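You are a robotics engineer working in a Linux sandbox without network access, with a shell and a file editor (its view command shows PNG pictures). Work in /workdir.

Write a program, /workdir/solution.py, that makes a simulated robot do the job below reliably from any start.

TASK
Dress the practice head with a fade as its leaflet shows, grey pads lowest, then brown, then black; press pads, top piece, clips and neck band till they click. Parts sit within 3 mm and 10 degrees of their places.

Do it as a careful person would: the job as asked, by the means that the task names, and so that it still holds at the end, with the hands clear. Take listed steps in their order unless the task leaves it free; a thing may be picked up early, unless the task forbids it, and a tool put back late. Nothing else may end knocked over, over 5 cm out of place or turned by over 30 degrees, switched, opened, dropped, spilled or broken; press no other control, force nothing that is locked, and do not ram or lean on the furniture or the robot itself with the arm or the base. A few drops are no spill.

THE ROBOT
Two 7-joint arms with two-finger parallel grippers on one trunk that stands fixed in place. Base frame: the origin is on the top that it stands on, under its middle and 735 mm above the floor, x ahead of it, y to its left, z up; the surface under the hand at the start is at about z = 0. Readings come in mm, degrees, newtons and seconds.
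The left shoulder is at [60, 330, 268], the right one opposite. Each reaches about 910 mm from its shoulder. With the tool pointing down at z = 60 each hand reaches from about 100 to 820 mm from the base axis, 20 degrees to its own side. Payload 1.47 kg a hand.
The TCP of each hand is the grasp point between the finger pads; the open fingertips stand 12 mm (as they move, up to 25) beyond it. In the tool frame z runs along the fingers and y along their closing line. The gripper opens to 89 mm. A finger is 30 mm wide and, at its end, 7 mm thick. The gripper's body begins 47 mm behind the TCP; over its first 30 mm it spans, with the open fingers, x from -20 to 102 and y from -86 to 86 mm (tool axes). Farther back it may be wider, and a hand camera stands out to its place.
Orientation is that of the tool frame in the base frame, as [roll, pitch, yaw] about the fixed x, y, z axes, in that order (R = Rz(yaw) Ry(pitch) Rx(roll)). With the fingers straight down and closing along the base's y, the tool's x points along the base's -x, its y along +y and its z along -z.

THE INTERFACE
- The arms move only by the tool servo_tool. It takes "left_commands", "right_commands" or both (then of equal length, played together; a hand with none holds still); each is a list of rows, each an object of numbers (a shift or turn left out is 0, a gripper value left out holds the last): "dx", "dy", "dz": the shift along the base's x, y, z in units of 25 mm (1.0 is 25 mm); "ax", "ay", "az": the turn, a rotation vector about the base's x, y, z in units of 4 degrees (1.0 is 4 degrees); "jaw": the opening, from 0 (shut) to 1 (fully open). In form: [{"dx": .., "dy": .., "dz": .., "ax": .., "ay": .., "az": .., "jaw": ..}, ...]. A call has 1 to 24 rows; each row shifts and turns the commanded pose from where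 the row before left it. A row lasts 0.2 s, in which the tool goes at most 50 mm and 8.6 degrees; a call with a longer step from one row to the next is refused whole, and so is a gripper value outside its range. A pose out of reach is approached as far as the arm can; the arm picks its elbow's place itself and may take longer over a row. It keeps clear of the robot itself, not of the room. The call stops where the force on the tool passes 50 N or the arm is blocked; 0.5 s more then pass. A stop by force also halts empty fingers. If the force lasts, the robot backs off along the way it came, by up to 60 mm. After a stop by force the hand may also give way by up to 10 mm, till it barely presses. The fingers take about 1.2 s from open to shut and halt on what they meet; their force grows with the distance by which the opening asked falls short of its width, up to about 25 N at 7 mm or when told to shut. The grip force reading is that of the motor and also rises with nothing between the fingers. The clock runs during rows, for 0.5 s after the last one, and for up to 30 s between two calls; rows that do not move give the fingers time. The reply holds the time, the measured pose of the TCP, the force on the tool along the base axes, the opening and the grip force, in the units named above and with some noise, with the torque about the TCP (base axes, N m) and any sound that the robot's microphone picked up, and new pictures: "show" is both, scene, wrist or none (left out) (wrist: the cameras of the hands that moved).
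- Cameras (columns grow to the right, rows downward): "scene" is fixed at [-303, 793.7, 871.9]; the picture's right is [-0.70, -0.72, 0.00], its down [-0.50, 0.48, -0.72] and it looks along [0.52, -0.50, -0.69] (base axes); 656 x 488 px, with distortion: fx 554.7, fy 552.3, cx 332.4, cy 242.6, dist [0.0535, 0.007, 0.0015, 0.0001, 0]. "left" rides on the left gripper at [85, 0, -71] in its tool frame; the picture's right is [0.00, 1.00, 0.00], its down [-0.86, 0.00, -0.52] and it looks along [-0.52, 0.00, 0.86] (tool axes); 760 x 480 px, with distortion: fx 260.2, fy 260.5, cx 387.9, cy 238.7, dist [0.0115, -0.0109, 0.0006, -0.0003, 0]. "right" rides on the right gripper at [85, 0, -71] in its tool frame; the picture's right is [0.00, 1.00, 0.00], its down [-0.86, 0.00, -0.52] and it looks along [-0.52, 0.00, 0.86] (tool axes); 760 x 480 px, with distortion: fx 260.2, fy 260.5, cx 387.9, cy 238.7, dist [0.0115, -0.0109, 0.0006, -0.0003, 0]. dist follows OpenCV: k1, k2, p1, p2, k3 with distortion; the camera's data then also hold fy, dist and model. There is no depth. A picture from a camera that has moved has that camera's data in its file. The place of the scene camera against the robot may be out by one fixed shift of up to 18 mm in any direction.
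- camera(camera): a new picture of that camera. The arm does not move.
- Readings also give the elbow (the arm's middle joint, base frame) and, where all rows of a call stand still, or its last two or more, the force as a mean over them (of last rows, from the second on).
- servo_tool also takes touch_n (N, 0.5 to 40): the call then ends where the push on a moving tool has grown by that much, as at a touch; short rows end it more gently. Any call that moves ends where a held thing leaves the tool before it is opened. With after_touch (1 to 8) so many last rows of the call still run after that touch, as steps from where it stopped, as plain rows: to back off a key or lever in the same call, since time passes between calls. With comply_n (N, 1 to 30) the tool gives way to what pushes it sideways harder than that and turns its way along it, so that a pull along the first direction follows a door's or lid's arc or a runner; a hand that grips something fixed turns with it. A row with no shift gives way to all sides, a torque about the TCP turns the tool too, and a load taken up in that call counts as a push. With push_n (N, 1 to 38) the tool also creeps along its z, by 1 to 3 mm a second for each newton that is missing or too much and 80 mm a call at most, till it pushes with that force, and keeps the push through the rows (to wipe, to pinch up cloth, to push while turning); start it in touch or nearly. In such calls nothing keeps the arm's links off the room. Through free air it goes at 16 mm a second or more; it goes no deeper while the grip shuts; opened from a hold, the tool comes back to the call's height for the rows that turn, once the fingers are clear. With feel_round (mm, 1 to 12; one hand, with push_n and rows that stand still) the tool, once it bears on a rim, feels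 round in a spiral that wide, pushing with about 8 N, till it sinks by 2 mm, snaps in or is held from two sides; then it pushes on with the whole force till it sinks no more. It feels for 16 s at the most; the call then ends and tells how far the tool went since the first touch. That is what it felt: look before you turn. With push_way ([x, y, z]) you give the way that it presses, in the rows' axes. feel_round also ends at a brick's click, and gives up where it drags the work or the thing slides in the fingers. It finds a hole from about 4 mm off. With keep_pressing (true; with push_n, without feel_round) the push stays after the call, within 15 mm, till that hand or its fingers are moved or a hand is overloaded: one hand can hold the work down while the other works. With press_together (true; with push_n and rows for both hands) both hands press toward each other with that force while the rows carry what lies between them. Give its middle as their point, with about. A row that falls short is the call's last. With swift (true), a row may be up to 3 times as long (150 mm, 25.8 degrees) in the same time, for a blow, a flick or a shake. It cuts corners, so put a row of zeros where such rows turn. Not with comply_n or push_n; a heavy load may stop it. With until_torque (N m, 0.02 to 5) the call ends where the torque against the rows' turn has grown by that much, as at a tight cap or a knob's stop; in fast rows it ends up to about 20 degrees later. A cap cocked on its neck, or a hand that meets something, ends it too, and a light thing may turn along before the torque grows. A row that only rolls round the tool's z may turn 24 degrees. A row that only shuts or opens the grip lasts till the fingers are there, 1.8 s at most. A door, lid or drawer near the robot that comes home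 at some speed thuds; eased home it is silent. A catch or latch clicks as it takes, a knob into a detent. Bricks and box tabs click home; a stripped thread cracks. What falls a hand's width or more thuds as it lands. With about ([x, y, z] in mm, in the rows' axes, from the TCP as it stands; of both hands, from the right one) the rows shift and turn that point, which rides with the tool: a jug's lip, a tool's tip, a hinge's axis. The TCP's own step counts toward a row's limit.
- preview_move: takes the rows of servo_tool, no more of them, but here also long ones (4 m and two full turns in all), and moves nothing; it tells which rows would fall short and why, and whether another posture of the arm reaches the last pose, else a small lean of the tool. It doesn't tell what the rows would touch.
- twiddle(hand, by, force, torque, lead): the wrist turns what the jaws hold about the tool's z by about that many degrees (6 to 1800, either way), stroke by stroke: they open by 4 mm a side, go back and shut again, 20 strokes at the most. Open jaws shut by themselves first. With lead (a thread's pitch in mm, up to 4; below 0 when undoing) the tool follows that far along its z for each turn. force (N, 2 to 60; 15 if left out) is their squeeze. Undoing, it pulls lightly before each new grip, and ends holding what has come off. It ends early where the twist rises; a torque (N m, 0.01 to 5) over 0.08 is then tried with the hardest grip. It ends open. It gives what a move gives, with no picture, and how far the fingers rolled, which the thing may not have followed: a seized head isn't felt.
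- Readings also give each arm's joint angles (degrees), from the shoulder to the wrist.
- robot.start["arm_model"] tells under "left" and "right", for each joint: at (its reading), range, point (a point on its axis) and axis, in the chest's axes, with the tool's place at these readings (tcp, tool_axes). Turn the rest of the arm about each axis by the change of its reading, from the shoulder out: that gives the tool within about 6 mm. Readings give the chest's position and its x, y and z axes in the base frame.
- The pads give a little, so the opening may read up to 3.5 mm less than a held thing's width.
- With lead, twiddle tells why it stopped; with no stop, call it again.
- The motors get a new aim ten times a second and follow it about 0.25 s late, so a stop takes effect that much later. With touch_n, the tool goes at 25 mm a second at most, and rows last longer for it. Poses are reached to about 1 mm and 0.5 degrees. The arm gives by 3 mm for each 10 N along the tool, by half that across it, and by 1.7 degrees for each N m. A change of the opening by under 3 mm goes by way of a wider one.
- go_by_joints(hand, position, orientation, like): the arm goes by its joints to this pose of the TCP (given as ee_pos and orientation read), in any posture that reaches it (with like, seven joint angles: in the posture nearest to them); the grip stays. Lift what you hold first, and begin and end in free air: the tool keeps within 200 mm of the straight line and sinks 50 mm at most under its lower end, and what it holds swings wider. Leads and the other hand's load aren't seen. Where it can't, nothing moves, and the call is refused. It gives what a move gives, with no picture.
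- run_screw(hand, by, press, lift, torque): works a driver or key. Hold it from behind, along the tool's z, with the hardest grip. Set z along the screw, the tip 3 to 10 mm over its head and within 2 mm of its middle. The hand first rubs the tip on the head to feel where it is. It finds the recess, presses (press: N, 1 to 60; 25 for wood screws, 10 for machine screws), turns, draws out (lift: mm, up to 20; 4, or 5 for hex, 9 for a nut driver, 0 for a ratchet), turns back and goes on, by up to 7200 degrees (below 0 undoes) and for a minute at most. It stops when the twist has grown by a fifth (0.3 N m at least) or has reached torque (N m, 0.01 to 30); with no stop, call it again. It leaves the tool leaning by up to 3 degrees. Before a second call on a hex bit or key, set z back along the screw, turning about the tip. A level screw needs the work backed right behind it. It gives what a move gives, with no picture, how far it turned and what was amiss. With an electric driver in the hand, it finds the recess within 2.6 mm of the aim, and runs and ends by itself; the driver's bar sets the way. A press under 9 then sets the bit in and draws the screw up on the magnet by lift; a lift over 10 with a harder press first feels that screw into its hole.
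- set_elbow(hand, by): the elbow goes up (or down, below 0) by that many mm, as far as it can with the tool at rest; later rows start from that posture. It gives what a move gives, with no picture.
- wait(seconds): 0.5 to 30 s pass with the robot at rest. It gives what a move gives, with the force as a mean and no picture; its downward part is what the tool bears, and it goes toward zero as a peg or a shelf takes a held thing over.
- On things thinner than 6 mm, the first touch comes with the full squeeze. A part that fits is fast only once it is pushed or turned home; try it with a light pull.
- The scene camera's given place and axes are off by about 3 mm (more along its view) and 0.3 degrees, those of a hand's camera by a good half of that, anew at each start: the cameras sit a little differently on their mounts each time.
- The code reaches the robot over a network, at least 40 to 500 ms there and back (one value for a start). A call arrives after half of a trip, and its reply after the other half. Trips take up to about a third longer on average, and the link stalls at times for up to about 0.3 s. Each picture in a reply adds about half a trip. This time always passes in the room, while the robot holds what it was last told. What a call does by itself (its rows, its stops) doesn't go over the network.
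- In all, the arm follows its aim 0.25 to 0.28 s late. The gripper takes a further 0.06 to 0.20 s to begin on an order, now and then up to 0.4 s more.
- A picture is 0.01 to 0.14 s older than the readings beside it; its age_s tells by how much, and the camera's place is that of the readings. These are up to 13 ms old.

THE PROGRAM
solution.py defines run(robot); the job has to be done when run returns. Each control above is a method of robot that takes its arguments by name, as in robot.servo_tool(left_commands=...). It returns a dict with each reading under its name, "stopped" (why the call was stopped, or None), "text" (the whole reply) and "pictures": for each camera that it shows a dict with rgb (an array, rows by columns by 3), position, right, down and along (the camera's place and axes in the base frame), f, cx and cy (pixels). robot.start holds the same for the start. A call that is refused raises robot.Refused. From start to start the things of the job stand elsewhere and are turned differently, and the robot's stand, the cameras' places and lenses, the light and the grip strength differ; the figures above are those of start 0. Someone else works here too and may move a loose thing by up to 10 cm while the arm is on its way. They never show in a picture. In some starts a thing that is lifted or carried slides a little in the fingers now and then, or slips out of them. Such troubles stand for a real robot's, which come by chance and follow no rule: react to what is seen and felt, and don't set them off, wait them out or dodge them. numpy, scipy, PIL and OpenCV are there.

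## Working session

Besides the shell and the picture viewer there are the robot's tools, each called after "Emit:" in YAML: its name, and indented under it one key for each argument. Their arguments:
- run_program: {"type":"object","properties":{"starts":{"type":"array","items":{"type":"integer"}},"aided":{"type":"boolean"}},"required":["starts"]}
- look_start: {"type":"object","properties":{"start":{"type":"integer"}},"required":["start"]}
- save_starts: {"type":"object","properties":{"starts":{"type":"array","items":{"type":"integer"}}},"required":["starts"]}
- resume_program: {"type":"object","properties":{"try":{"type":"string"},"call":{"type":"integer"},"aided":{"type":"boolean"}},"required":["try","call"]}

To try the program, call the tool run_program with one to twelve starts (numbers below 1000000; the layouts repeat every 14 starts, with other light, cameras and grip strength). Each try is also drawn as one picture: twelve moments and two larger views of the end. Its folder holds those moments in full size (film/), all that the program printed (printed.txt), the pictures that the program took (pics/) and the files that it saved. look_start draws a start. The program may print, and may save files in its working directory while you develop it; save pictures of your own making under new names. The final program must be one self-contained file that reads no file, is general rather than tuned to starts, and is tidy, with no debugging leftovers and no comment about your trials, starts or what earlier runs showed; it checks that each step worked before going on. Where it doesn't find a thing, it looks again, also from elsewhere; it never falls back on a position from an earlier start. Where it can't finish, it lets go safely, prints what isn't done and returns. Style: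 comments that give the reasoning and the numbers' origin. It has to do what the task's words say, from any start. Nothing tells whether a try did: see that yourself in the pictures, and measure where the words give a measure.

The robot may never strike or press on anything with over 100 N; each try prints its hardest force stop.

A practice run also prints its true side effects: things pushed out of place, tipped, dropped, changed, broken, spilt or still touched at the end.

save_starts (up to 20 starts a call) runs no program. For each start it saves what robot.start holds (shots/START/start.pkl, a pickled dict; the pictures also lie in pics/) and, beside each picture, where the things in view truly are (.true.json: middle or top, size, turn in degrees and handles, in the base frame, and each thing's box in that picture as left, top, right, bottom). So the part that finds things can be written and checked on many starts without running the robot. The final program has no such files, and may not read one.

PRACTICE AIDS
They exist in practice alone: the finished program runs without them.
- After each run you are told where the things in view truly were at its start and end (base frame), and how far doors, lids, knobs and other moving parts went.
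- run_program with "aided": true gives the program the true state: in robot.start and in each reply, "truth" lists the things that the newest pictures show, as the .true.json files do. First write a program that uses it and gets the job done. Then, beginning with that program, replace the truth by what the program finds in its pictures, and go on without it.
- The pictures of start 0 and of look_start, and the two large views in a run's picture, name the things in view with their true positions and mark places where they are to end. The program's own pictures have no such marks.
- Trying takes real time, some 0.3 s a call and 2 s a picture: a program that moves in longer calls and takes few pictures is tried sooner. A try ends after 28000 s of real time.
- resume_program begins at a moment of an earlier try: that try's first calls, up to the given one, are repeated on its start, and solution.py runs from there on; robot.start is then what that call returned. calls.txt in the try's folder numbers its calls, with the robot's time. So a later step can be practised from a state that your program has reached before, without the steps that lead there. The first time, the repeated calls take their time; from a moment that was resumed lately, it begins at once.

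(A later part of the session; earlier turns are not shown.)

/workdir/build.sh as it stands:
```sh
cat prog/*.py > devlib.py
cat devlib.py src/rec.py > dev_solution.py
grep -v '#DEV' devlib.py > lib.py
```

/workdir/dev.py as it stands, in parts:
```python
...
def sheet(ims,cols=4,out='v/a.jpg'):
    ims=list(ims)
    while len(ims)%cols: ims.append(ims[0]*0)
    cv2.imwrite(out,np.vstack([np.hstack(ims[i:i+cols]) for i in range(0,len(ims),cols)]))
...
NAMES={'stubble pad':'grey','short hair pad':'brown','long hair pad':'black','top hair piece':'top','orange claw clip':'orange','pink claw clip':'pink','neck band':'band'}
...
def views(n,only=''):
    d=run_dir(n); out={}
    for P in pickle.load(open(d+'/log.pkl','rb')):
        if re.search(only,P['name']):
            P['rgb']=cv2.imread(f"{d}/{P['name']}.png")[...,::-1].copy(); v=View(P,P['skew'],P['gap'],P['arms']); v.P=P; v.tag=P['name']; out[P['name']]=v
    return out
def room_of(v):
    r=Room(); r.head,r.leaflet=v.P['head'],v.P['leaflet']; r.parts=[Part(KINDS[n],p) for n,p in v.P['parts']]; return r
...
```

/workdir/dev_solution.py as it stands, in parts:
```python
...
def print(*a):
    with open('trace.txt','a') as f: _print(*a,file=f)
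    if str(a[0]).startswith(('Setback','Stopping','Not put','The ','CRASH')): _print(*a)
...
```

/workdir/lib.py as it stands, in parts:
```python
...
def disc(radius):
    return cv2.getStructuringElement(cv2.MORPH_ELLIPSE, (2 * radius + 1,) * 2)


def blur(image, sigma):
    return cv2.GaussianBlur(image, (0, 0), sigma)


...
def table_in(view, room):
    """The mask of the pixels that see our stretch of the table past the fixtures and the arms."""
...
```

```bash
cd /workdir && cat prog/80_plan* prog/85_handle*
```

```text
# ------------------------------------------------------------------------------ choosing grasps

LIFT = 90.0  # from a part on the table back to where the approach to it begins
STAND_OFF = 60.0  # likewise from its place on the head


def line_of(pose, way, length):
    """Poses along a straight line from a pose."""
    return [shift(*np.multiply(way, d)) @ pose for d in np.linspace(0, length, 5)]


def gaze(target, distance, yaw, pitch):
    """The tool pose whose camera looks at a target; at a pitch of 31 it looks straight down."""
    axes = turn("z", yaw) @ turn("y", pitch) @ DOWN
    return shift(*(target - carry(axes @ MOUNT, [0, 0, distance]))) @ axes


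def table_station(hand, part, tool, opening):
    """Where the arm stands to take or put down a part with this tool pose, as Planner.station."""
    poses = line_of(tool, -tool[:3, 2], LIFT)
    spare = min((hand.room.distance(np.array([carry(pose, balls[:, :3]) for pose in passed]), part)
                 - balls[:, 3]).min()
                for balls, passed in ((tip_balls(opening), poses),
                                      (part.kind.balls_at(inverse(tool) @ part.pose), poses[1:])))
    found = hand.station(poses, opening, part) if spare > -2 else None
    return found and Station(found.joints, found.merit + 2 * min(spare - 5, 0))


def head_station(hand, seat, held, gap):
    """Where the arm stands to press on a part that lies at `held` in the tool frame."""
    seat = hand.head @ seat
    return hand.station(line_of(seat @ inverse(held), seat[:3, 2], STAND_OFF), gap + 8, "head")


def mountings(hands, kind, seat):
    """The hands and grasps with which a part can be pressed on, each with its merit."""
    stations = ((hand, grasp, head_station(hand, seat, inverse(grasp.tool), grasp.width))
                for hand in hands if hand.head is not None for grasp in kind.grasps if grasp.mounts)
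    return [(station.merit, hand, grasp) for hand, grasp, station in stations if station]


Pick = collections.namedtuple("Pick", "merit hand grasp part pose joints")


def best_pick(ways, parts, least=-np.inf):
    """The best way to take one of these parts with one of these hands and grasps, or None."""
    best = None
    for merit, hand, grasp in sorted(ways, key=lambda way: 0.6 * abs(way[2].lean) - way[0]):
        for part in parts:
            # A part that this hand has already measured is preferred, so the choice settles.
            bound = merit - 0.6 * abs(grasp.lean) - 8 * (part.measured_by is not hand)
            for end in (0, 180) if part.kind.symmetric else (0,):
                pose = part.pose @ turn("z", end)
                station = bound > least and table_station(hand, part, pose @ grasp.tool, grasp.opening)
                if station and bound + station.merit > least:
                    least = bound + station.merit
                    best = Pick(least, hand, grasp, part, pose, station.joints)
    return best


def meeting(giver, kind, held):
    """How the other hand can take a part that lies at `held` in this one: its grasp, and the
    postures of both arms. They meet between their columns, above the head and the leaflet."""
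    def fingers_apart(grasp):
        mine, theirs = tip_balls(giver.gap), tip_balls(grasp.width)
        gaps = norm(mine[:, None, :3] - carry(held @ grasp.tool, theirs[:, :3]), axis=-1)
        return (gaps - mine[:, 3:] - theirs[:, 3]).min() > 1

    # The deepest grasps come last in a kind's list.
    ways = [grasp for grasp in kind.grasps if grasp.lean == 0 and fingers_apart(grasp)][-2:]
    across, best = -90 * np.sign(giver.arm.base[1, 3]), (-np.inf, None)
    for grasp, x, yaw, roll in itertools.product(ways, (340, 420), (-25, 0, 25), range(15, 360, 45)):
        # Both hands point down by the same angle.
        dip = 90 - np.degrees(np.arccos(np.clip((held @ grasp.tool)[2, 2], -1, 1))) / 2
        tool = shift(x, 0, 350) @ turn("z", across + yaw) @ turn("y", 90 + dip) @ turn("z", roll)
        giving = giver.station(line_of(tool, -tool[:3, 2], STAND_OFF)[::-1], giver.gap + 20)
        if giving and giving.merit > best[0]:
            tool = tool @ held @ grasp.tool
            taking = giver.other.station(line_of(tool, -tool[:3, 2], LIFT), grasp.opening,
                                         other=giving.joints)
            if taking and giving.merit + taking.merit > best[0]:
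                best = (giving.merit + taking.merit, (grasp, giving.joints, taking.joints))
    if not best[1]:
        raise Trouble(f"the hands can't meet to turn the {kind.title} over")
    print("  meeting", round(best[0]), best[1][0].width, best[1][1:])  #DEV
    return best[1]


def free_spots(room, kind):
    """Places on the table where a part can be put down, the best first."""
    spots = Grid((140, -600), (580, 800), 20).at(15).reshape(-1, 3)
    space = np.min([room.distance(spots) - norm((kind.high - kind.low)[:2]) / 2 - 10,
                    room.distance(spots + [0, 0, 130]) - 90,  # for the gripper's body
                    norm(abs(spots[:, :2]) - [60, 330], axis=1) - 180,  # off the arms' own feet
                    room.inside(spots) - 90], 0)
    # Spots between the arms come first, as both can reach them.
    merit = np.where(space > 0, np.minimum(space, 50) - abs(spots[:, 1]) / 15, -np.inf)
    while np.isfinite(merit.max()):
        spot = spots[merit.argmax()]
        merit[norm(spots - spot, axis=1) < 70] = -np.inf
        yield spot


# ------------------------------------------------------------------------------ handling a part

def pick_up(pick):
    """Take a part from the table, unless it has been moved since it was measured."""
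    hand, grasp, part = pick.hand, pick.grasp, pick.part
    tool = pick.pose @ grasp.tool
    hand.grip(min(hand.gap, grasp.opening))
    hand.travel(pick.joints)
    try:
        hand.move((tool @ shift(z=-50), 20), gap=grasp.opening, hold=2)
        if not Sight(hand.look(), hand.room).confirms(part):
            raise Trouble(f"the {part.kind.title} is no longer where it was")
        if not hand.move((tool @ shift(z=-6), 5), (tool, 2), touch_n=6):
            if apart(hand.pose, tool)[0] > 2:
                raise Trouble(f"the fingers met something on their way to the {part.kind.title}")
        hand.grip(0)
        if abs(hand.gap - grasp.width) > 4:
            raise Trouble(f"the fingers didn't close on the {part.kind.title}")
        # The closing fingers have brought the part into their middle and square to them.
        held = inverse(grasp.tool)
        held = nudge(six_of(inverse(hand.pose) @ tool) * [1, 0, 1, 0, 1, 0]) @ held
        hand.hold = Hold(part.kind, grasp, held, hand.look())
        hand.room.parts.remove(part)
    except Trouble:
        part.measured_by = None
        hand.grip(grasp.opening)
        raise
    finally:
        hand.back_off((tool @ shift(z=-LIFT), 15))
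    hand.check_hold()


def put_down(hand, pose, joints):
    """Set the held part on the table at this pose."""
    hand.travel(joints)
    hold = hand.hold
    hold.update(hand.look())
    tool = pose @ inverse(hold.pose)
    try:
        hand.move((tool @ shift(z=-LIFT), 20), (tool @ shift(z=-55), 20))
        hand.move((tool @ shift(z=-6), 5), (tool @ shift(z=2), 1.5), touch_n=3)
        hand.check_hold()
        if apart(hand.pose, tool)[0] > 8:
            raise Trouble(f"something lies where the {hold.kind.title} was to go")
        hand.let_go(hold.grasp.opening)
        hand.room.parts.append(Part(hold.kind, pose, trust=1.0))
    finally:
        hand.back_off((tool @ shift(z=-LIFT), 15))


def turn_over(giver, kind=None):
    """Pass a part that was picked up overturned to the other hand, which takes it by its top."""
    taker, hold = giver.other, giver.hold
    kind = kind or hold.kind.upright
    turned = hold.kind.turned @ inverse(kind.turned)
    grasp, giving, taking = meeting(giver, kind, hold.pose @ turned)
    giver.travel(giving)
    taker.grip(grasp.opening)
    taker.travel(taking, alone=False)
    hold.update(giver.look())
    tool = giver.pose @ hold.pose @ turned @ grasp.tool
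    taker.move((tool @ shift(z=-45), 15))
    if taker.move((tool @ shift(z=-6), 5), (tool, 2), touch_n=4):
        taker.grip(0)
    print("  taken", taker.gap, grasp.width, apart(taker.pose, tool), taker.force, giver.force)  #DEV
    if abs(taker.gap - grasp.width) > 5:
        taker.grip(grasp.opening)
        taker.back_off((tool @ shift(z=-LIFT), 15))
        raise Trouble(f"the other hand didn't get hold of the {kind.title}")
    giver.let_go(giver.gap + 20)
    giver.back_off((giver.aim @ shift(z=-STAND_OFF), 10))
    taker.hold = Hold(kind, grasp, inverse(grasp.tool), taker.look())


def push_to(hand, goal, normal, limit):
    """Move slowly toward a pose till something snaps or resists with `limit` newtons, and ease
    off. Gives how far short of the pose the hand is."""
    idle, fast = hand.force, hand.room.fast

    def short():
        return (hand.pose - goal)[:3, 3] @ normal

    hand.move((goal, 1.2), touch_n=4)
    for _ in range(12):
        print(f"    push {short():.1f} {((hand.force - idle) @ normal):.1f}N fast {hand.room.fast}", six_of(inverse(goal) @ hand.pose)[:2], (hand.force - idle) @ goal[:3, :2])  #DEV
        if hand.room.fast > fast or (hand.force - idle) @ normal > limit or short() < 0.8:
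            break
        hand.move((shift(*-1.2 * normal) @ hand.aim, 2), hold=2)
    if (hand.force - idle) @ normal > 5:
        hand.move((shift(*-normal) @ hand.pose, 2))
    return short()


# How far from the skull's middle the fingertips must stay beside a pad: at the skin, or at the
# top of the row below. A finger that opens while it bears on that row would tear it off.
SHOULDERS = {"grey": SKULL_RADIUS, "brown": 100.0, "black": 103.7}


def set_on(hand, seat):
    """Put the held part on its stud and push it as far as the fingers may go. If it doesn't find
    its stud, it stays in the hand."""
    hold, normal = hand.hold, seat[:3, 2]

    def over(height):
        return seat @ shift(z=height) @ inverse(hold.pose)

    # A stud touches its socket's rim 8 mm before it is home; a clip's teeth are 13 mm long.
    near = 22 if hold.kind.name in TUFTS else 12
    try:
        hand.move((over(STAND_OFF), 15), (over(40), 15))
        if not hand.move((over(near + 4), 5), (over(near), 2), hold=1, touch_n=10):
            hand.check_hold()
            raise Trouble(f"the {hold.kind.title} met something on its way to its place")
        hold.update(hand.look())
        hand.move((over(near), 2), hold=2)
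        tips = np.reshape(np.linspace(*box((-15, 15), (-hand.gap / 2, hand.gap / 2), [tip_length(hand.gap)]).reshape(2, 2, 3), 7), (-1, 3))
        lowest = norm(carry(shift(z=SKULL_RADIUS) @ inverse(hold.pose), tips), axis=1).min()
        stop = SHOULDERS.get(hold.kind.name, 0) - lowest
        stop = stop if stop > 0.5 else -3.0
        # The socket's chamfer leads the stud in with some 5 N; more means it stands on the rim.
        if stop + push_to(hand, over(stop), normal, 10) > max(stop, 3) + 1.5:
            hand.check_hold()
            hand.feel_round(-normal)
            st(hand, seat, "feel")  #DEV
        hand.check_hold()
        if (inverse(seat) @ hand.pose @ hold.pose)[2, 3] > max(stop, 3) + 1.5:
            raise Trouble(f"the {hold.kind.title} didn't find its place")
        hand.let_go(hand.gap + 9)
    except Trouble:
        hand.back_off((shift(*15 * normal) @ hand.pose, 5), (over(STAND_OFF), 15))
        raise


def press_home(hand, kind, seat, grasp):
    """Press on a part with the fingertips, the hand turned as for this grasp. Gives how far above
    its place the part then is: far below zero if it isn't there."""
    gap = 33 if kind.name == "top" else 4  # the top piece is pressed by its two tufts
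    tool = seat @ Grasp(gap, shift(z=kind.high[2]), grasp.yaw, grasp.lean).tool
    normal = seat[:3, 2]
    hand.move((shift(*10 * normal) @ hand.aim, 5), (shift(*12 * normal) @ tool, 5))
    hand.grip(gap)
    height = push_to(hand, shift(*-6 * normal) @ tool, normal, 18) - 6
    hand.back_off((shift(*12 * normal) @ tool, 5))
    return height
```

```bash
cd /workdir && cat prog/90_job* src/rec.py
```

```text
# ------------------------------------------------------------------------------------- the job

# The leaflet's steps in their order, each with the part's place in the head's frame. A row is
# filled from one side to the other, so that no pad has to go in between two others.
STEPS = ([(KINDS[colour], on_skull(row, column)) for colour, row in ROWS.items() for column in COLUMNS]
         + [(KINDS["top"], STUD_FRAMES[-1])]
         + [(KINDS[colour], STUD_FRAMES[-1] @ tuft) for colour, tuft in TUFTS.items()]
         + [(KINDS["band"], NECK)])


class Job:
    def __init__(self, robot):
        self.robot, self.room = robot, Room()
        self.hands = left, right = [Hand(robot, name, self.room) for name in HANDS]
        left.other, right.other = right, left
        self.steps = list(STEPS)  # those still to do
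        self.setbacks = 0  # in the present step

    def survey(self):
        """Find the head, the leaflet and the loose parts, and learn how the cameras sit."""
        views = [hand.view_of(self.robot.start) for hand in self.hands]
        self.room.head, _ = spot_head(views)
        self.room.leaflet = spot_leaflet(views, self.room.head)
        for hand in self.hands:
            views += self.calibrate(hand)
        self.room.head = self.hands[0].head
        self.room.leaflet = spot_leaflet(views, self.room.head)
        for view in views:
            self.take_in(view)
        print("head", six_of(self.room.head), "leaflet", six_of(self.room.leaflet), "parts", len(self.room.parts))  #DEV

    def calibrate(self, hand):
        """Look at the studs from all round. Gives the views."""
        target = carry(self.room.head, [0, 0, 205])
        way = hand.arm.base[:3, 3] - target
        views = []
        for yaw, pitch in ((-100, 0), (-20, 31), (30, -5), (110, 0)):
            yaw += np.degrees(np.arctan2(way[1], way[0]))
            station = hand.station([gaze(target, 260, yaw, pitch)], hand.gap)
            if station:
                hand.travel(station.joints)
                views.append(hand.look())
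        if len(views) < 2: return views
        hand.head, hand.skew, share = measure_head(views, self.room.head)
        print(hand.name, len(views), six_of(hand.head), six_of(hand.skew), round(share, 2))  #DEV
        return views

    def take_in(self, view):
        """Bring the list of loose parts up to date with a picture. Gives those newly entered."""
        sight, entered = Sight(view, self.room), []
        parts = [part for part in self.room.parts if sight.shows(part)]
        for new in sight.parts():
            rivals = [old for old in parts if min(old.distance(new.place), new.distance(old.place)) < 5]
            if all(new.trust > old.trust and not old.measured_by for old in rivals):
                parts = [old for old in parts if old not in rivals] + [new]
                entered.append(new)
        self.room.parts = parts
        return entered

    def candidates(self, kind):
        """The loose parts of a kind: no more of them than are still to be put on."""
        parts = sorted((part for part in self.room.parts if part.kind is kind), key=lambda p: -p.trust)
        return parts[:sum(step[0] is kind for step in self.steps)]

    def look_at(self, hand, target, distance, yaw):
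        """Look at a place on the table from as straight above as its surroundings allow, with the
        hand turned as near to `yaw` as it can be. None if this hand can't."""
        corners = target + box((-22, 22), (-22, 22), [5])
        for pitch, swing in itertools.product((22, 0, -15), (0, 45, -45, 90, -90, 135, -135, 180)):
            pose = gaze(target, distance, yaw + swing, pitch)
            lines = np.linspace(corners, (pose @ MOUNT)[:3, 3], 30)[3:]
            station = self.room.fixed_distance(lines).min() > 8 and hand.station([pose], 88)
            if station and station.merit > -25:
                hand.travel(station.joints)
                hand.grip(88)  # open fingers hide least
                return hand.look()
        return None

    def measure(self, pick):
        """Find a part's exact pose from nearby, with the hand that is to take it."""
        # After each setback the look comes from another side.
        yaw = heading(pick.pose @ pick.grasp.tool) + 180 + 70 * self.setbacks
        view = self.look_at(pick.hand, pick.part.place, 200, yaw)
        if view is None:
            pick.hand.travel(pick.joints)
            view = pick.hand.look()
        self.room.parts.remove(pick.part)
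        for part in self.take_in(view):
            if part.kind is pick.part.kind and norm(part.place - pick.part.place) < 60:
                print("  seen", part.place, "%.0f ov %.2f fit %.2f lead %.2f" % (heading(part.pose), part.overlap, part.fit, part.lead), "moved %.0f %.0f" % apart(part.pose, pick.part.pose), dev_error(view, part))  #DEV
                if part.overlap > 0.6 and part.lead > 0.05:
                    part.measured_by = pick.hand
                    return
        raise Trouble(f"the {pick.part.kind.title} didn't show clearly where it was expected")

    def search(self, kind):
        """Look over the table, stretch by stretch, till a part of this kind shows."""
        places = carry(self.room.head, box((-230, -10, 210), range(-440, 560, 190), [10]))
        for place in sorted(places, key=lambda place: norm(place - self.room.lost_at)):
            for hand in sorted(self.hands, key=lambda hand: norm(hand.arm.base[:3, 3] - place)):
                view = self.look_at(hand, place, 330, 180)
                if view:
                    self.take_in(view)
                    break
            if self.candidates(kind):
                return
        raise GiveUp(f"no {kind.title} is to be seen")

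    def set_aside(self, hand, ways=None):
        """Put the held part on the table, if possible so that one of `ways` can take it up."""
        hold, best = hand.hold, None
        for spot in itertools.islice(free_spots(self.room, hold.kind), 10):
            for yaw in range(0, 360, 45):
                part = Part(hold.kind, hold.kind.lying_at(spot, yaw))
                station = table_station(hand, part, part.pose @ inverse(hold.pose), hold.grasp.opening)
                if station and (not best or station.merit > best[0]):
                    again = ways and best_pick(ways, [part], -100)
                    merit = station.merit + (again.merit - max(way[0] for way in ways) if again else -100 * bool(ways))
                    if not best or merit > best[0]:
                        best = (merit, part.pose, station.joints)
            if best and best[0] > -25:
                break
        if not best:
            raise GiveUp(f"there is no room to put down the {hold.kind.title}")
        print("  aside", best[0].round(), six_of(best[1]))  #DEV
        put_down(hand, *best[1:])

    def mount(self, hand, seat):
        """Carry the held part to its place and press it on."""
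        hold = hand.hold
        for _ in range(3):
            planned = hold.pose
            station = head_station(hand, seat, planned, hand.gap)
            if not station:
                break
            hand.travel(station.joints)
            hold.update(hand.look())
            if max(apart(planned, hold.pose)) < 4:  # else the station may no longer do
                return self.fasten(hand, hand.head @ seat)
        raise Trouble(f"the {hold.kind.title} has slid too far in the fingers")

    def fasten(self, hand, seat):
        hold, away = hand.hold, hand.aim
        wanted = len(STEPS) - len(self.steps) + 1
        set_on(hand, seat)
        if self.room.fast < wanted:
            height = press_home(hand, hold.kind, seat, hold.grasp)
            print("   home", round(height, 1))  #DEV
        hand.back_off((shift(*15 * seat[:3, 2]) @ hand.aim, 5), (away, 15))
        if self.room.fast < wanted:
            raise GiveUp("no snap")

    def attempt(self, kind, seat, ways):
        """Take the next action toward getting a part on. True once it is on."""
        for hand in self.hands:
            if hand.hold:
                self.set_aside(hand, ways)
        if not self.candidates(kind):
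            self.search(kind)
        parts = self.candidates(kind)
        # A part that no hand can both take and press on is first moved to a better place.
        direct = best_pick(ways, parts)
        pick = direct or best_pick([(0, hand, grasp) for hand in self.hands for grasp in kind.grasps], parts)
        if not pick:
            self.room.parts.remove(parts[-1])
            raise Trouble(f"no hand can get at the {kind.title}")
        print(kind.name, pick.hand.name, "direct" if direct else "RELAY", "lean", pick.grasp.lean, "merit %.0f" % pick.merit, pick.part.place, "t", pick.hand.time)  #DEV
        if pick.part.measured_by is not pick.hand:
            self.measure(pick)
            return False
        pick_up(pick)
        if direct:
            self.mount(pick.hand, seat)
        return bool(direct)

    def dress(self):
        while self.steps:
            kind, seat = self.steps[0]
            ways, self.setbacks = mountings(self.hands, kind, seat), 0
            for _ in range(30):
                try:
                    if self.attempt(kind, seat, ways):
                        break
                except Trouble as trouble:
                    self.setbacks += 1
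                    print(f"Setback: {trouble}.")
                    if self.setbacks > 6: raise GiveUp("dev")  #DEV
            else:
                raise GiveUp(f"the {kind.title} couldn't be put on")
            self.steps.pop(0)

    def finish(self):
        """Put down whatever is still held and take the hands away."""
        for hand in sorted(self.hands, key=lambda hand: not hand.hold):
            try:
                if hand.hold:
                    self.set_aside(hand)
                hand.park()
            except (Trouble, GiveUp) as trouble:
                print(f"The {hand.name} hand stays where it is: {trouble}.")


def run(robot):
    robot = Recorder(robot)  #DEV
    job = Job(robot)
    robot.job = job  #DEV
    try:
        job.survey()
        job.dress()
    except (Trouble, GiveUp) as trouble:
        print(f"Stopping: {trouble}.")
    job.finish()
    if job.steps:
        print("Not put on:", ", ".join(kind.title for kind, _ in job.steps) + ".")
    else:
        print("The head is dressed.")


import pickle,sys,time
np.set_printoptions(precision=1,suppress=True,linewidth=200)
NAMES={'stubble pad':'grey','short hair pad':'brown','long hair pad':'black','top hair piece':'top','orange claw clip':'orange','pink claw clip':'pink','neck band':'band'}
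CENTRE={'grey':(0,-1.9,2.4),'brown':(0,0,4.6),'black':(0,1.9,7),'top':(0,17.4,4.6),'orange':(0,0,1.7),'pink':(0,0,1.7),'band':(0,0,-23.6)}
_print=print
def print(*a):
    with open('trace.txt','a') as f: _print(*a,file=f)
    if str(a[0]).startswith(('Setback','Stopping','Not put','The ','CRASH')): _print(*a)
def dev_error(view,p):
    T=[t for t in (view.truth or []) if NAMES.get(t['name'])==p.kind.name]
    if not T: return ''
    c=carry(p.pose,CENTRE[p.kind.name]); t=min(T,key=lambda t:norm(t['centre']-c))
    return 'ERR %s %.0f'%(((c-t['centre'])@p.pose[:3,:3])[:2],wrap(heading(p.pose)-t['yaw']))
def st(h,seat,tag):
    if not h.hold: return
    e=six_of(inverse(seat)@h.pose@h.hold.pose)
    print(f'    {tag} p={e[:3]} F={h.force@seat[:3,:3]} gap={h.gap}',h.heard)
class Recorder:
    def __init__(s,robot): s.robot=robot; s.start=robot.start; s.Refused=robot.Refused; s.log=[]; s.n=0
    def __getattr__(s,name):
        def call(**kw):
            r=getattr(s.robot,name)(**kw); s.n+=1
            ex=' | '.join(x[:200] for x in r.get('text','').split('\n') if x and not x.startswith(('left_','right_','chest','time','left joints','right joints')) and 'changed by as much as was asked' not in x and x!='heard: snap')
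            if ex and (name!='camera' or 'heard' in ex): print('    #',s.n,name,ex[:400])
            return r
        return call
    def keep(s,hand,view,reply):
        P=dict(reply['pictures'][hand.name]); f=sys._getframe(2); names=[]
        while f and len(names)<3: names.append(f.f_code.co_name); f=f.f_back
        tag='%03d_%s'%(s.n,names[2] if names[1]=='look_at' else names[1] if s.n else hand.name); room=hand.room
        P.update(name=tag,hand=hand.name,truth=reply.get('truth'),gap=hand.gap,skew=hand.skew,head=room.head,own_head=hand.head,leaflet=room.leaflet,arms=view.arms,parts=[(p.kind.name,p.pose) for p in room.parts],step=len(STEPS)-len(s.job.steps),hold=hand.hold and (hand.hold.kind.name,hand.hold.first,hand.hold.pose,hand.hold.view.tag),joints=[h.joints for h in s.job.hands])
        cv2.imwrite(tag+'.png',P.pop('rgb')[...,::-1]); s.log.append(P); pickle.dump(s.log,open('log.pkl','wb')); view.truth=reply.get('truth'); view.tag=tag
        return view
_run=run
def run(robot):
    try: _run(robot)
    except Exception:
        import traceback; print('CRASH',traceback.format_exc()[-1200:])
```

```bash
cd /workdir && cat dev.py t_det.py t_slide.py sub.py src/drop.py; ls runs; cat fake.py; cat /tmp/dry/dry.py
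```

```text
from lib import *
import pickle,time,geo
from scipy.optimize import least_squares
np.set_printoptions(precision=2,suppress=True,linewidth=200)
def outline_ix(view,W,spacing=2.):
    """outline with linear weights on flattened corners"""
    # trick: recover (piece,a,b,share) by tagging
    flat=view.project(W); origin,far=flat.min((0,1))-3,flat.max((0,1))+3; zoom=4.
    mask=np.zeros(np.ceil((far-origin)*zoom).astype(int)[::-1],np.uint8); edges=[]
    for index,corners in enumerate(flat):
        hull=cv2.convexHull(corners.astype(np.float32),returnPoints=False).ravel()
        cv2.fillConvexPoly(mask,np.round((corners[hull]-origin)*zoom).astype(np.int32),1)
        edges.append(np.c_[np.full(len(hull),index),hull,np.roll(hull,-1)])
    piece,a,b=np.concatenate(edges).T; way=flat[piece,b]-flat[piece,a]; ends=np.cumsum(norm(way,axis=1)); marks=np.arange(spacing/2,ends[-1],spacing); edge=np.searchsorted(ends,marks)
    piece,a,b,way=piece[edge],a[edge],b[edge],way[edge]; length=norm(way,axis=1,keepdims=True); share=1-(ends[edge]-marks)[:,None]/length; normals=way[:,::-1]*[1,-1]/length
    beyond=np.round((flat[piece,a]+share*way-origin)*zoom+1.8*normals).astype(int); free=mask[beyond[:,1],beyond[:,0]]==0
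    piece,a,b,share=piece[free],a[free],b[free],share[free]
    return (lambda W:W[piece,a]*(1-share)+W[piece,b]*share),normals[free]
def shapefit(V,model,x,find,spread,Ls=(7,5,4,3,3,3)):
    """model(x,i)->world pieces for view i"""
    x=np.array(x,float); x0=x.copy()
    for L in Ls:
        O=[]
        for i,v in enumerate(V):
            W=model(x,i); g,n=outline_ix(v,W); uv=v.project(g(W)); t=find(v,uv,n,L); ok=np.isfinite(t)&(sample(v.own_hand(),uv[None],1)[0]==0); O.append((i,v,g,ok,uv+n*t[:,None],n))
        res=lambda d:np.concatenate([((v.project(g(model(x0+d,i)))-q)*n).sum(1)[ok] for i,v,g,ok,q,n in O])
        x=x0+adjust(res,x-x0,np.array(spread,float),L/6)
    print(x,'med',np.median(abs(res(x-x0))).round(2)); return x,O
def crop(v,pts,extra=None,sz=420,gamma=.6,margin=20,text=None):
    c=(pts.min(0)+pts.max(0))/2; S=sz/(np.ptp(pts,axis=0).max()+margin)
    M=np.array([[S,0,sz/2-c[0]*S],[0,S,sz/2-c[1]*S]]); im=cv2.warpAffine(v.rgb[...,::-1].copy(),M,(sz,sz),flags=cv2.INTER_CUBIC); im=(255*(im.clip(0,255)/255)**gamma).astype(np.uint8)
    for u in pts: cv2.circle(im,tuple(np.round(M@[*u,1]).astype(int).tolist()),1 if sz>250 else 0,(0,0,255),-1)
    if extra is not None:
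        for u in extra: cv2.circle(im,tuple(np.round(M@[*u,1]).astype(int).tolist()),0,(0,255,0),-1)
    if text: cv2.putText(im,text,(3,12),0,.4,(0,255,255),1)
    return im
def sheet(ims,cols=4,out='v/a.jpg'):
    ims=list(ims)
    while len(ims)%cols: ims.append(ims[0]*0)
    cv2.imwrite(out,np.vstack([np.hstack(ims[i:i+cols]) for i in range(0,len(ims),cols)]))
def cells(G): return np.array([G[i:i+2,j:j+2].reshape(8,3) for i in range(G.shape[0]-1) for j in range(G.shape[1]-1)])
NAMES={'stubble pad':'grey','short hair pad':'brown','long hair pad':'black','top hair piece':'top','orange claw clip':'orange','pink claw clip':'pink','neck band':'band'}
def truth_part(t):
    k=KINDS[NAMES[t['name']]]; p=turn('z',t['yaw'])@k.lying; c=carry(p,(k.low+k.high)/2)
    return Part(k,shift(t['centre'][0]-c[0],t['centre'][1]-c[1])@p)
def mkview(P,skew=None):
    v=View(P,P['skew'] if skew is None else skew,P['gap']); v.P=P; return v
CENTRE={'grey':(0,-1.9,2.4),'brown':(0,0,4.6),'black':(0,1.9,7),'top':(0,17.4,4.6),'orange':(0,0,1.7),'pink':(0,0,1.7),'band':(0,0,-23.6)}
def truth_part(t):
    k=KINDS[NAMES[t['name']]]; p=turn('z',t['yaw'])@k.lying; c=carry(p,CENTRE[k.name])
    return Part(k,shift(t['centre'][0]-c[0],t['centre'][1]-c[1])@p)
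def arms_of(s,gap=88):
    out=[]
    for h in HANDS:
        a=Arm(s,h); c,r=a.balls(np.array(s[h+'_joint angles'])*a.sign,hand_balls(gap)); out.append(np.c_[c[0],r])
    return out
def err(p,truth):
    T=[truth_part(t) for t in truth if NAMES.get(t['name'])==p.kind.name]
    if not T: return np.full(3,999.)
    t=min(T,key=lambda t:norm(t.pose[:3,3]-p.pose[:3,3])); e=carry(inverse(t.pose),p.pose[:3,3]); a=wrap(heading(p.pose)-heading(t.pose))
    if p.kind.symmetric: a=wrap(2*a)/2
    return np.r_[e[:2],a]
import glob
def run_dir(n): return glob.glob('/workdir/runs/%03d_start%s'%(int(str(n).split('.')[0]),(str(n)+'.*').split('.')[1]))[0]
def views(n,only=''):
    d=run_dir(n); out={}
    for P in pickle.load(open(d+'/log.pkl','rb')):
        if re.search(only,P['name']):
            P['rgb']=cv2.imread(f"{d}/{P['name']}.png")[...,::-1].copy(); v=View(P,P['skew'],P['gap'],P['arms']); v.P=P; v.tag=P['name']; out[P['name']]=v
    return out
def room_of(v):
    r=Room(); r.head,r.leaflet=v.P['head'],v.P['leaflet']; r.parts=[Part(KINDS[n],p) for n,p in v.P['parts']]; return r
def drawn(u,kind,pose,sz=250,text=None,margin=20):
    return crop(u,u.project(carry(pose,outline(u,kind.pieces,pose,3)[0])),sz=sz,text=text or u.tag,margin=margin)
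def planners(v,k=0):
    s=pickle.load(open(f'/workdir/shots/{k}/start.pkl','rb')); room=room_of(v); H=[Planner(s,n,room) for n in HANDS]; H[0].other,H[1].other=H[1],H[0]
    for h,q in zip(H,v.P['joints']): h.joints=q; h.head=room.head; h.gap=88
    return room,H
from dev import *
import sys
H=pickle.load(open('heads.pkl','rb')); LF=pickle.load(open('leaflets.pkl','rb')); ims=[]; E={}
def one(tag,v,room,truth):
    t=time.time(); S=Sight(v,room); t1=time.time()-t
    im=(255*(v.rgb[...,::-1]/255)**.7*(.45+.55*S.open[...,None])).astype(np.uint8).copy(); anybad=False
    for p in S.parts():
        kind=p.kind; e=err(p,truth); bad=norm(e[:2])>9 or abs(e[2])>12; anybad|=bad
        if bad: print(tag,kind.name,p.pose[:2,3].round(),e.round(),'ov %.2f fit %.2f lead %.2f d %d tr %.2f'%(p.overlap,p.fit,p.lead,norm(p.pose[:3,3]-v.place),p.trust))
        else: E.setdefault(kind.name,[]).append([p.overlap,p.fit,p.lead,p.trust,norm(e[:2]),abs(e[2])])
        c,_=cv2.findContours(v.shadow(carry(p.pose,kind.pieces),1),cv2.RETR_LIST,cv2.CHAIN_APPROX_NONE); cv2.drawContours(im,c,-1,(0,0,255) if bad else (0,255,0),1)
    if anybad: ims.append(im)
    return t1,time.time()-t
if sys.argv[1]=='r':
    L=geo.load('runs/009_start0'); s=pickle.load(open(f'shots/0/start.pkl','rb')); A=arms_of(s); room=Room(); room.head=H[0][0]; room.leaflet=LF[0]
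    for n,P in L.items():
        if n.startswith('cal') or n.endswith('pre'):
            v=mkview(P); v.arms=np.r_[A[0][:8],A[1][:8]]; t=one(n,v,room,H[0][1])
else:
  for k in map(int,sys.argv[1:]):
    s=pickle.load(open(f'shots/{k}/start.pkl','rb')); room=Room(); room.head=H[k][0]; room.leaflet=LF[k]; A=arms_of(s); got=set()
    for i,h in enumerate(HANDS):
        v=View(s['pictures'][h],gap=88); v.arms=np.r_[A[i][:len(ARM_BALLS)-3],A[1-i]]; t=one(f'{k}{h}',v,room,H[k][1])
print(t)
for n,e in E.items(): print(n,len(e),np.percentile(e,10,axis=0),np.median(e,0))
sheet(ims[:6],2)
from dev import *
import sys
for d in sys.argv[1:]:
  for P in pickle.load(open(d+'/log.pkl','rb')):
    if P['hold'] and P['truth']:
        k,first,pose,ref=P['hold']; P['rgb']=np.zeros((1,1,3)); v=View(P,P['skew']); W=v.tool@first; c=carry(W,CENTRE[k])
        T=[t for t in P['truth'] if NAMES.get(t['name'])==k]
        if T:
            t=min(T,key=lambda t:norm(t['centre']-c)); e=(t['centre']-c)@W[:3,:3]; dt=t.get('tilt',0)-np.degrees(np.arccos(W[2,2]))
            if norm(e)>2.0 or (abs(dt)>3 and 'put' not in P['name']): print(d[5:],P['name'],k,P['hand'],e,'tilt %.0f'%dt)
def sub(f,a,b):
    s=open(f).read(); assert a in s,(f,a); open(f,'w').write(s.replace(a,b,1))
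def run(robot):
    robot=Recorder(robot); job=Job(robot); robot.job=job; room=job.room
    if DRY:
        room.head=pickle.load(open('/workdir/heads.pkl','rb'))[DRY-1][0]; room.leaflet=pickle.load(open('/workdir/leaflets.pkl','rb'))[DRY-1]
    else: job.survey()
    room.parts=[Part(KINDS[NAMES[t['name']]],KINDS[NAMES[t['name']]].lying_at(np.array(t['centre']),t['yaw'])) for t in robot.start['truth'] if t['name'] in NAMES] if DRY else room.parts
    for name in ('top','grey','black','brown'):
        kind=KINDS[name]; K=[k for k in OVERTURNED if k.name==name][-(name=='pink')]; gs=[g for g in kind.grasps if g.width==kind.grasps[0].width]
        for _ in range(3):
            pick=best_pick([(0,h,g) for h in job.hands for g in gs],[p for p in room.parts if p.kind is kind and p.trust>(-1 if DRY else .6) and min([999]+[norm(p.place-q) for q in USED])>60])
            if DRY or not pick or pick.part.measured_by is pick.hand: break
            try: job.measure(pick)
            except Trouble: pass
        if not pick: _print('no pick',name); continue
        if DRY: robot.robot.width=pick.grasp.width
        pick_up(pick); h=pick.hand; best=None; hold=h.hold
        try:
            if DRY: robot.robot.width=K.grasps[-1].width
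            turn_over(h,K); h=h.other
        except Trouble as e: _print(e)
        if not h.hold: continue
        try: job.set_aside(h)
        except GiveUp as e:
            for yaw in range(0,360,30):
                p=Part(K,K.lying_at(pick.part.place,yaw)); s=table_station(h,p,p.pose@inverse(h.hold.pose),h.hold.grasp.opening)
                if s: put_down(h,p.pose,s.joints); break
            else: h.let_go(88); continue
        except Trouble as e: _print(e); continue
        spot=room.parts.pop().place; USED.append(spot)
        if not DRY:
            v=job.look_at(h,spot,260,180)
            t=min((t for t in v.truth if NAMES.get(t['name'])==kind.name),key=lambda t:norm(t['centre']-spot),default={'centre':spot}) if v else None
            if t:
                _print({k:t[k] for k in t if k!='box'}); spot=np.array(t['centre'],float) if norm(t['centre']-spot)<40 else spot
                job.look_at(h,spot,200,100); job.look_at(h,spot,200,250)
        room.parts.append(Part(kind,kind.lying_at(spot,0),trust=-2))
    if not DRY:
        for h in job.hands: job.calibrate(h)
DRY=0; USED=[]
_run2=run
def run(robot):
    try: _run2(robot)
    except Exception:
        import traceback; print('CRASH',traceback.format_exc()[-1200:])
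002_start0
003_start0
004_start0
005_start0
006_start0
007_start0
008_start0
009_start0
010_start0
011_start0
011_start1
011_start2
011_start3
012_start4
012_start6
013_start0
014_start0
014_start2
"""kinematic stand-in robot for dry runs"""
import pickle,numpy as np,json,glob
from scipy.spatial.transform import Rotation as Rot
import lib
class Fake:
    class Refused(Exception): pass
    def __init__(s,k):
        s.start=pickle.load(open(f'/workdir/shots/{k}/start.pkl','rb')); s.truth=pickle.load(open('/workdir/heads.pkl','rb'))[k][1]; s.start['truth']=s.truth
        s.arm={h:lib.Arm(s.start,h) for h in lib.HANDS}; s.q={h:np.array(s.start[h+'_joint angles'])*s.arm[h].sign for h in lib.HANDS}; s.gap={h:88 for h in lib.HANDS}; s.t=0; s.n=0
    def reply(s,text=''):
        r={'stopped':None,'text':text,'time':s.t}; s.n+=1
        for h in lib.HANDS:
            T=s.arm[h].frames(s.q[h])[0,7]
            r.update({h+'_ee_pos':T[:3,3].tolist(),h+'_orientation':Rot.from_matrix(T[:3,:3]).as_euler('xyz',degrees=True).tolist(),h+'_joint angles':(s.q[h]*s.arm[h].sign).tolist(),h+'_ft_force':[0,0,0],h+'_finger_gap':s.gap[h]})
        return r
    def go_by_joints(s,hand,position,orientation,like):
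        q=np.array(like)*s.arm[hand].sign; s.t+=1.2+abs(q-s.q[hand]).max()/55; s.q[hand]=q; return s.reply()
    def servo_tool(s,left_commands=None,right_commands=None,**kw):
        h='left' if left_commands else 'right'; rows=left_commands or right_commands; T=s.arm[h].frames(s.q[h])[0,7]
        assert len(rows)<=24
        for r in rows:
            T=T.copy(); T[:3,3]+=[25*r.get(k,0) for k in('dx','dy','dz')]; T[:3,:3]=Rot.from_rotvec([4*r.get(k,0) for k in('ax','ay','az')],degrees=True).as_matrix()@T[:3,:3]
            q=s.arm[h].follow(s.q[h],[T,T])[0,-1]; assert np.isfinite(q).all(); s.q[h]=q; s.t+=.2
            if 'jaw' in r: s.gap[h]=max(r['jaw']*89,s.width if r['jaw']==0 else 0)
        s.t+=.6; return s.reply('heard: snap' if 'touch_n' in kw else '')
    width=30
    def wait(s,seconds): return s.reply()
    def camera(s,camera): return {'pictures':{camera:s.start['pictures'][camera]},'truth':s.truth}
import sys; sys.path.insert(0,'/workdir')
import solution,fake
solution.Sight.confirms=lambda s,p:True
for k in map(int,sys.argv[1:]):
    solution.DRY=k+1; solution.USED.clear(); solution.run(fake.Fake(k))
```

View /workdir/start0/pics/000_scene.png

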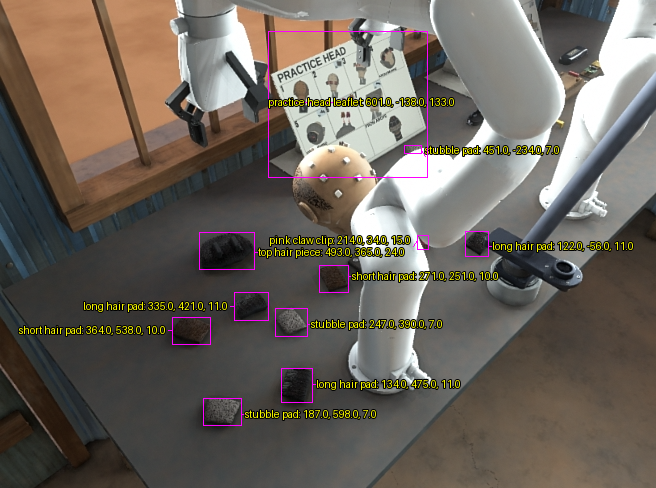

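```bash
cd /workdir && sh build.sh && cat > t.py <<'E'
from dev import *
for r in ('12.4','12.6','13.0','14.0','14.2'):
    try: V=views(r)
    except Exception as e: print(r,e); continue
    seen={}
    for n,v in V.items():
        for t in v.P['truth'] or []:
            if t['name'] in NAMES and t.get('tilt',0)>45 and t['centre'][2]<45: seen.setdefault((NAMES[t['name']],tuple(np.round(t['centre'])),round(t['tilt']),round(t['yaw'])),[]).append(n)
    for k,x in seen.items(): print(r,k[0],np.array(k[1]),k[2:],' '.join(x))
E
python t.py
```

```text
12.4 grey [515. -32.  25.] (65, -74) 070_pick_up 073_pick_up 083_pick_up 086_pick_up 089_calibrate 092_calibrate 094_calibrate 096_calibrate
12.6 band [257. -54.  13.] (90, -176) 047_pick_up 050_pick_up 069_pick_up 072_pick_up 078_pick_up 087_pick_up 090_pick_up 095_pick_up 098_pick_up 107_pick_up 110_pick_up 118_pick_up 121_pick_up 127_calibrate 129_calibrate 131_calibrate 134_calibrate
12.6 orange [267. 499.  15.] (180, 34) 069_pick_up 072_pick_up 078_pick_up 087_pick_up 090_pick_up 095_pick_up 098_pick_up 107_pick_up 110_pick_up 118_pick_up 121_pick_up 127_calibrate 129_calibrate 131_calibrate 134_calibrate
12.6 grey [150. 427.   8.] (180, 63) 095_pick_up 098_pick_up 127_calibrate 131_calibrate 134_calibrate
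13.0 pink [240. -60.   9.] (90, 178) 054_run 057_run 060_run 063_measure 067_pick_up 070_pick_up 076_turn_over 082_turn_over 090_put_down 097_run 101_run 105_run 109_measure 113_pick_up 116_pick_up 122_turn_over 128_turn_over 133_put_down
13.0 band [ 279. -263.   13.] (90, 138) 097_run 101_run 105_run 109_measure 113_pick_up 116_pick_up 122_turn_over 128_turn_over 133_put_down
14.0 grey [240. -81.   8.] (180, -45) 106_run 110_run 113_run 117_measure 121_pick_up 124_pick_up 132_turn_over 138_turn_over 142_put_down 149_run 152_run 155_run 161_measure 166_pick_up 169_pick_up 177_turn_over 183_turn_over 188_put_down 196_run 199_run 202_run 207_calibrate 209_calibrate 211_calibrate 213_calibrate 218_calibrate 220_calibrate 222_calibrate
14.0 black [ 399. -298.   12.] (180, -136) 149_run 152_run 155_run 161_measure 166_pick_up 169_pick_up 177_turn_over 183_turn_over 188_put_down 196_run 199_run 202_run 207_calibrate 209_calibrate 211_calibrate 213_calibrate 218_calibrate 220_calibrate 222_calibrate
14.0 brown [ 421. -201.   10.] (180, 45) 196_run 199_run 202_run 207_calibrate 209_calibrate 211_calibrate 213_calibrate 218_calibrate 220_calibrate 222_calibrate
14.2 grey [ 301. -199.    8.] (180, -180) 107_run 110_run 113_run 119_measure 123_pick_up 126_pick_up 134_turn_over 140_turn_over 145_put_down 152_run 155_run 158_run 161_measure 165_pick_up 168_pick_up 175_turn_over 181_turn_over 189_put_down 198_calibrate 200_calibrate 202_calibrate 204_calibrate
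14.2 black [301. 299.  12.] (180, 44) 152_run 155_run 158_run 161_measure 165_pick_up 168_pick_up 175_turn_over 181_turn_over 189_put_down 198_calibrate 200_calibrate 202_calibrate 204_calibrate
```

```bash
cd /workdir && cat > t.py <<'E'
from dev import *
L=[('14.0','196_run'),('14.2','152_run'),('12.6','095_pick_up'),('12.4','070_pick_up')]
ims=[]
for r,n in L:
    v=views(r,n)[n]; ims.append((255*(v.rgb[...,::-1]/255)**.7).astype(np.uint8))
sheet(ims,2)
E
python t.py
```

```text
(no output)
```

View /workdir/v/a.jpg

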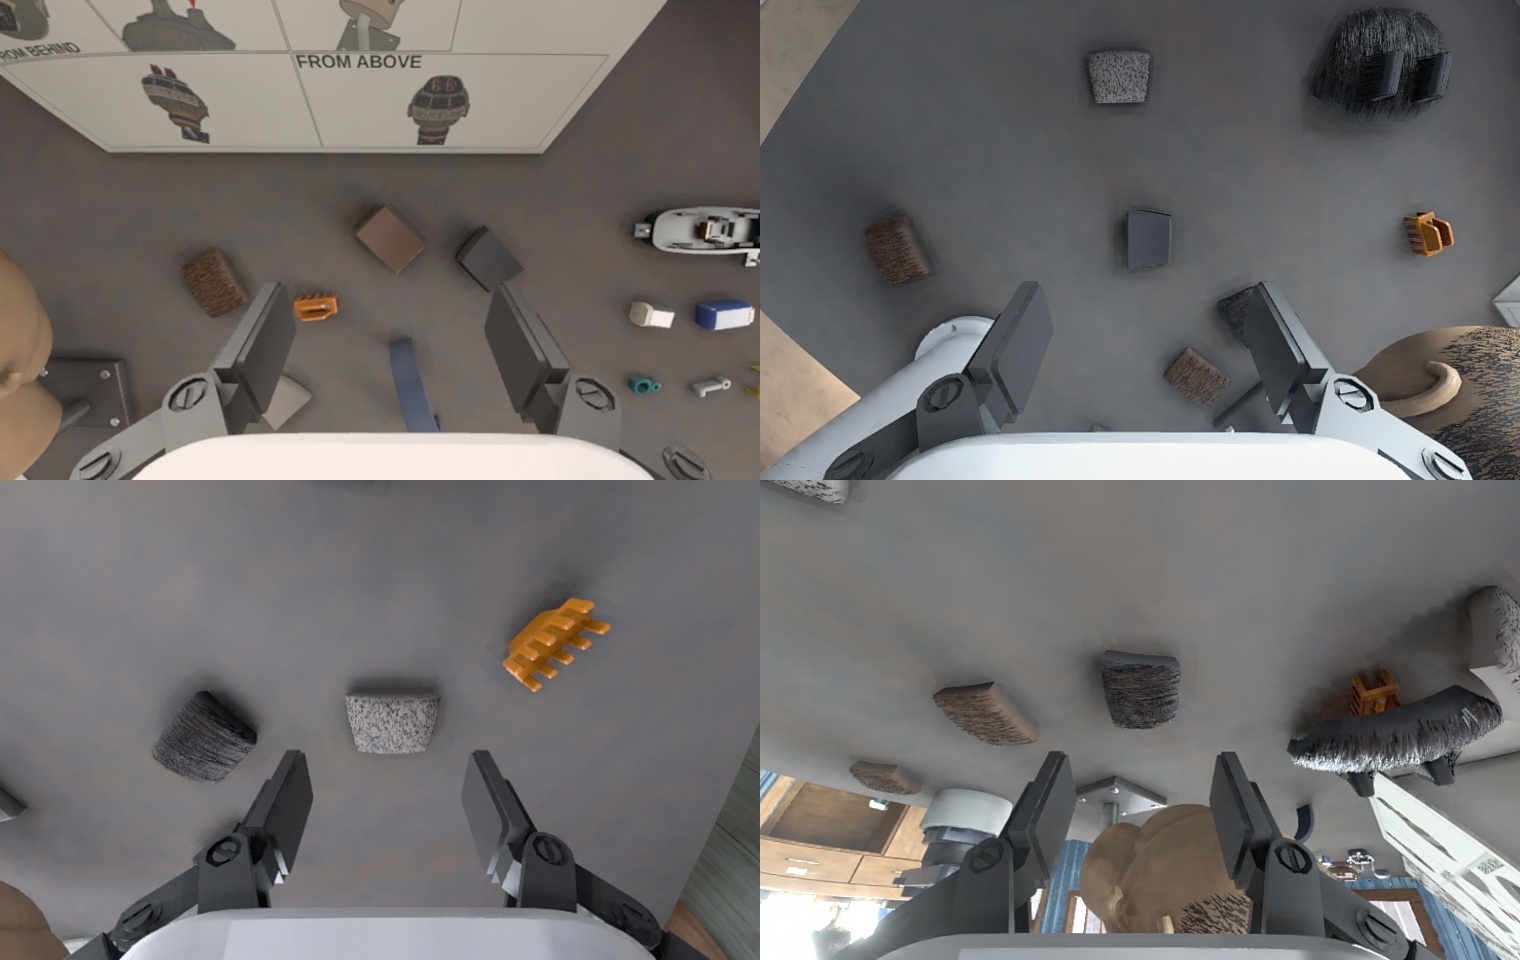

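```bash
cd /workdir && cat > t.py <<'E'
from dev import *
L=[('14.0','196_run'),('14.2','152_run'),('14.2','155_run'),('14.2','158_run'),('14.0','152_run'),('14.0','155_run'),('14.0','199_run'),('14.2','110_run'),('12.6','131_calibrate')]
ims=[]
for r,n in L:
    v=views(r,n)[n]; op=table_in(v,room_of(v)); busy=blur(abs(v.detail),1.2); b=cv2.dilate(busy,disc(3))
    print(r,n,np.percentile(busy[op],[20,50,70]).round(4)*1000, np.percentile(b[op],[20,50,70]).round(4)*1000)
    im=(255*(v.rgb[...,::-1]/255)**.7*(.45+.55*op[...,None])).astype(np.uint8); im[op&(b>.007),1]=200; im[op&(b>.012)]=(0,0,255); ims.append(cv2.resize(im,None,fx=.66,fy=.66,interpolation=cv2.INTER_AREA))
sheet(ims,3)
E
python t.py
```

```text
14.0 196_run [2.9 3.7 4.4] [4.2 5.  6. ]
14.2 152_run [2.8 3.7 4.6] [4.1 5.  6.1]
14.2 155_run [2.7 3.5 4.4] [3.8 4.7 5.9]
14.2 158_run [2.5 3.3 4.2] [3.6 4.5 5.7]
14.0 152_run [2.5 3.2 3.8] [3.6 4.3 5. ]
14.0 155_run [2.5 3.2 3.9] [3.6 4.4 5.2]
14.0 199_run [2.3 3.  3.6] [3.3 4.  4.9]
14.2 110_run [2.2 2.9 3.5] [3.1 3.9 4.7]
12.6 131_calibrate [2.6 3.4 4.1] [3.8 4.7 5.6]
```

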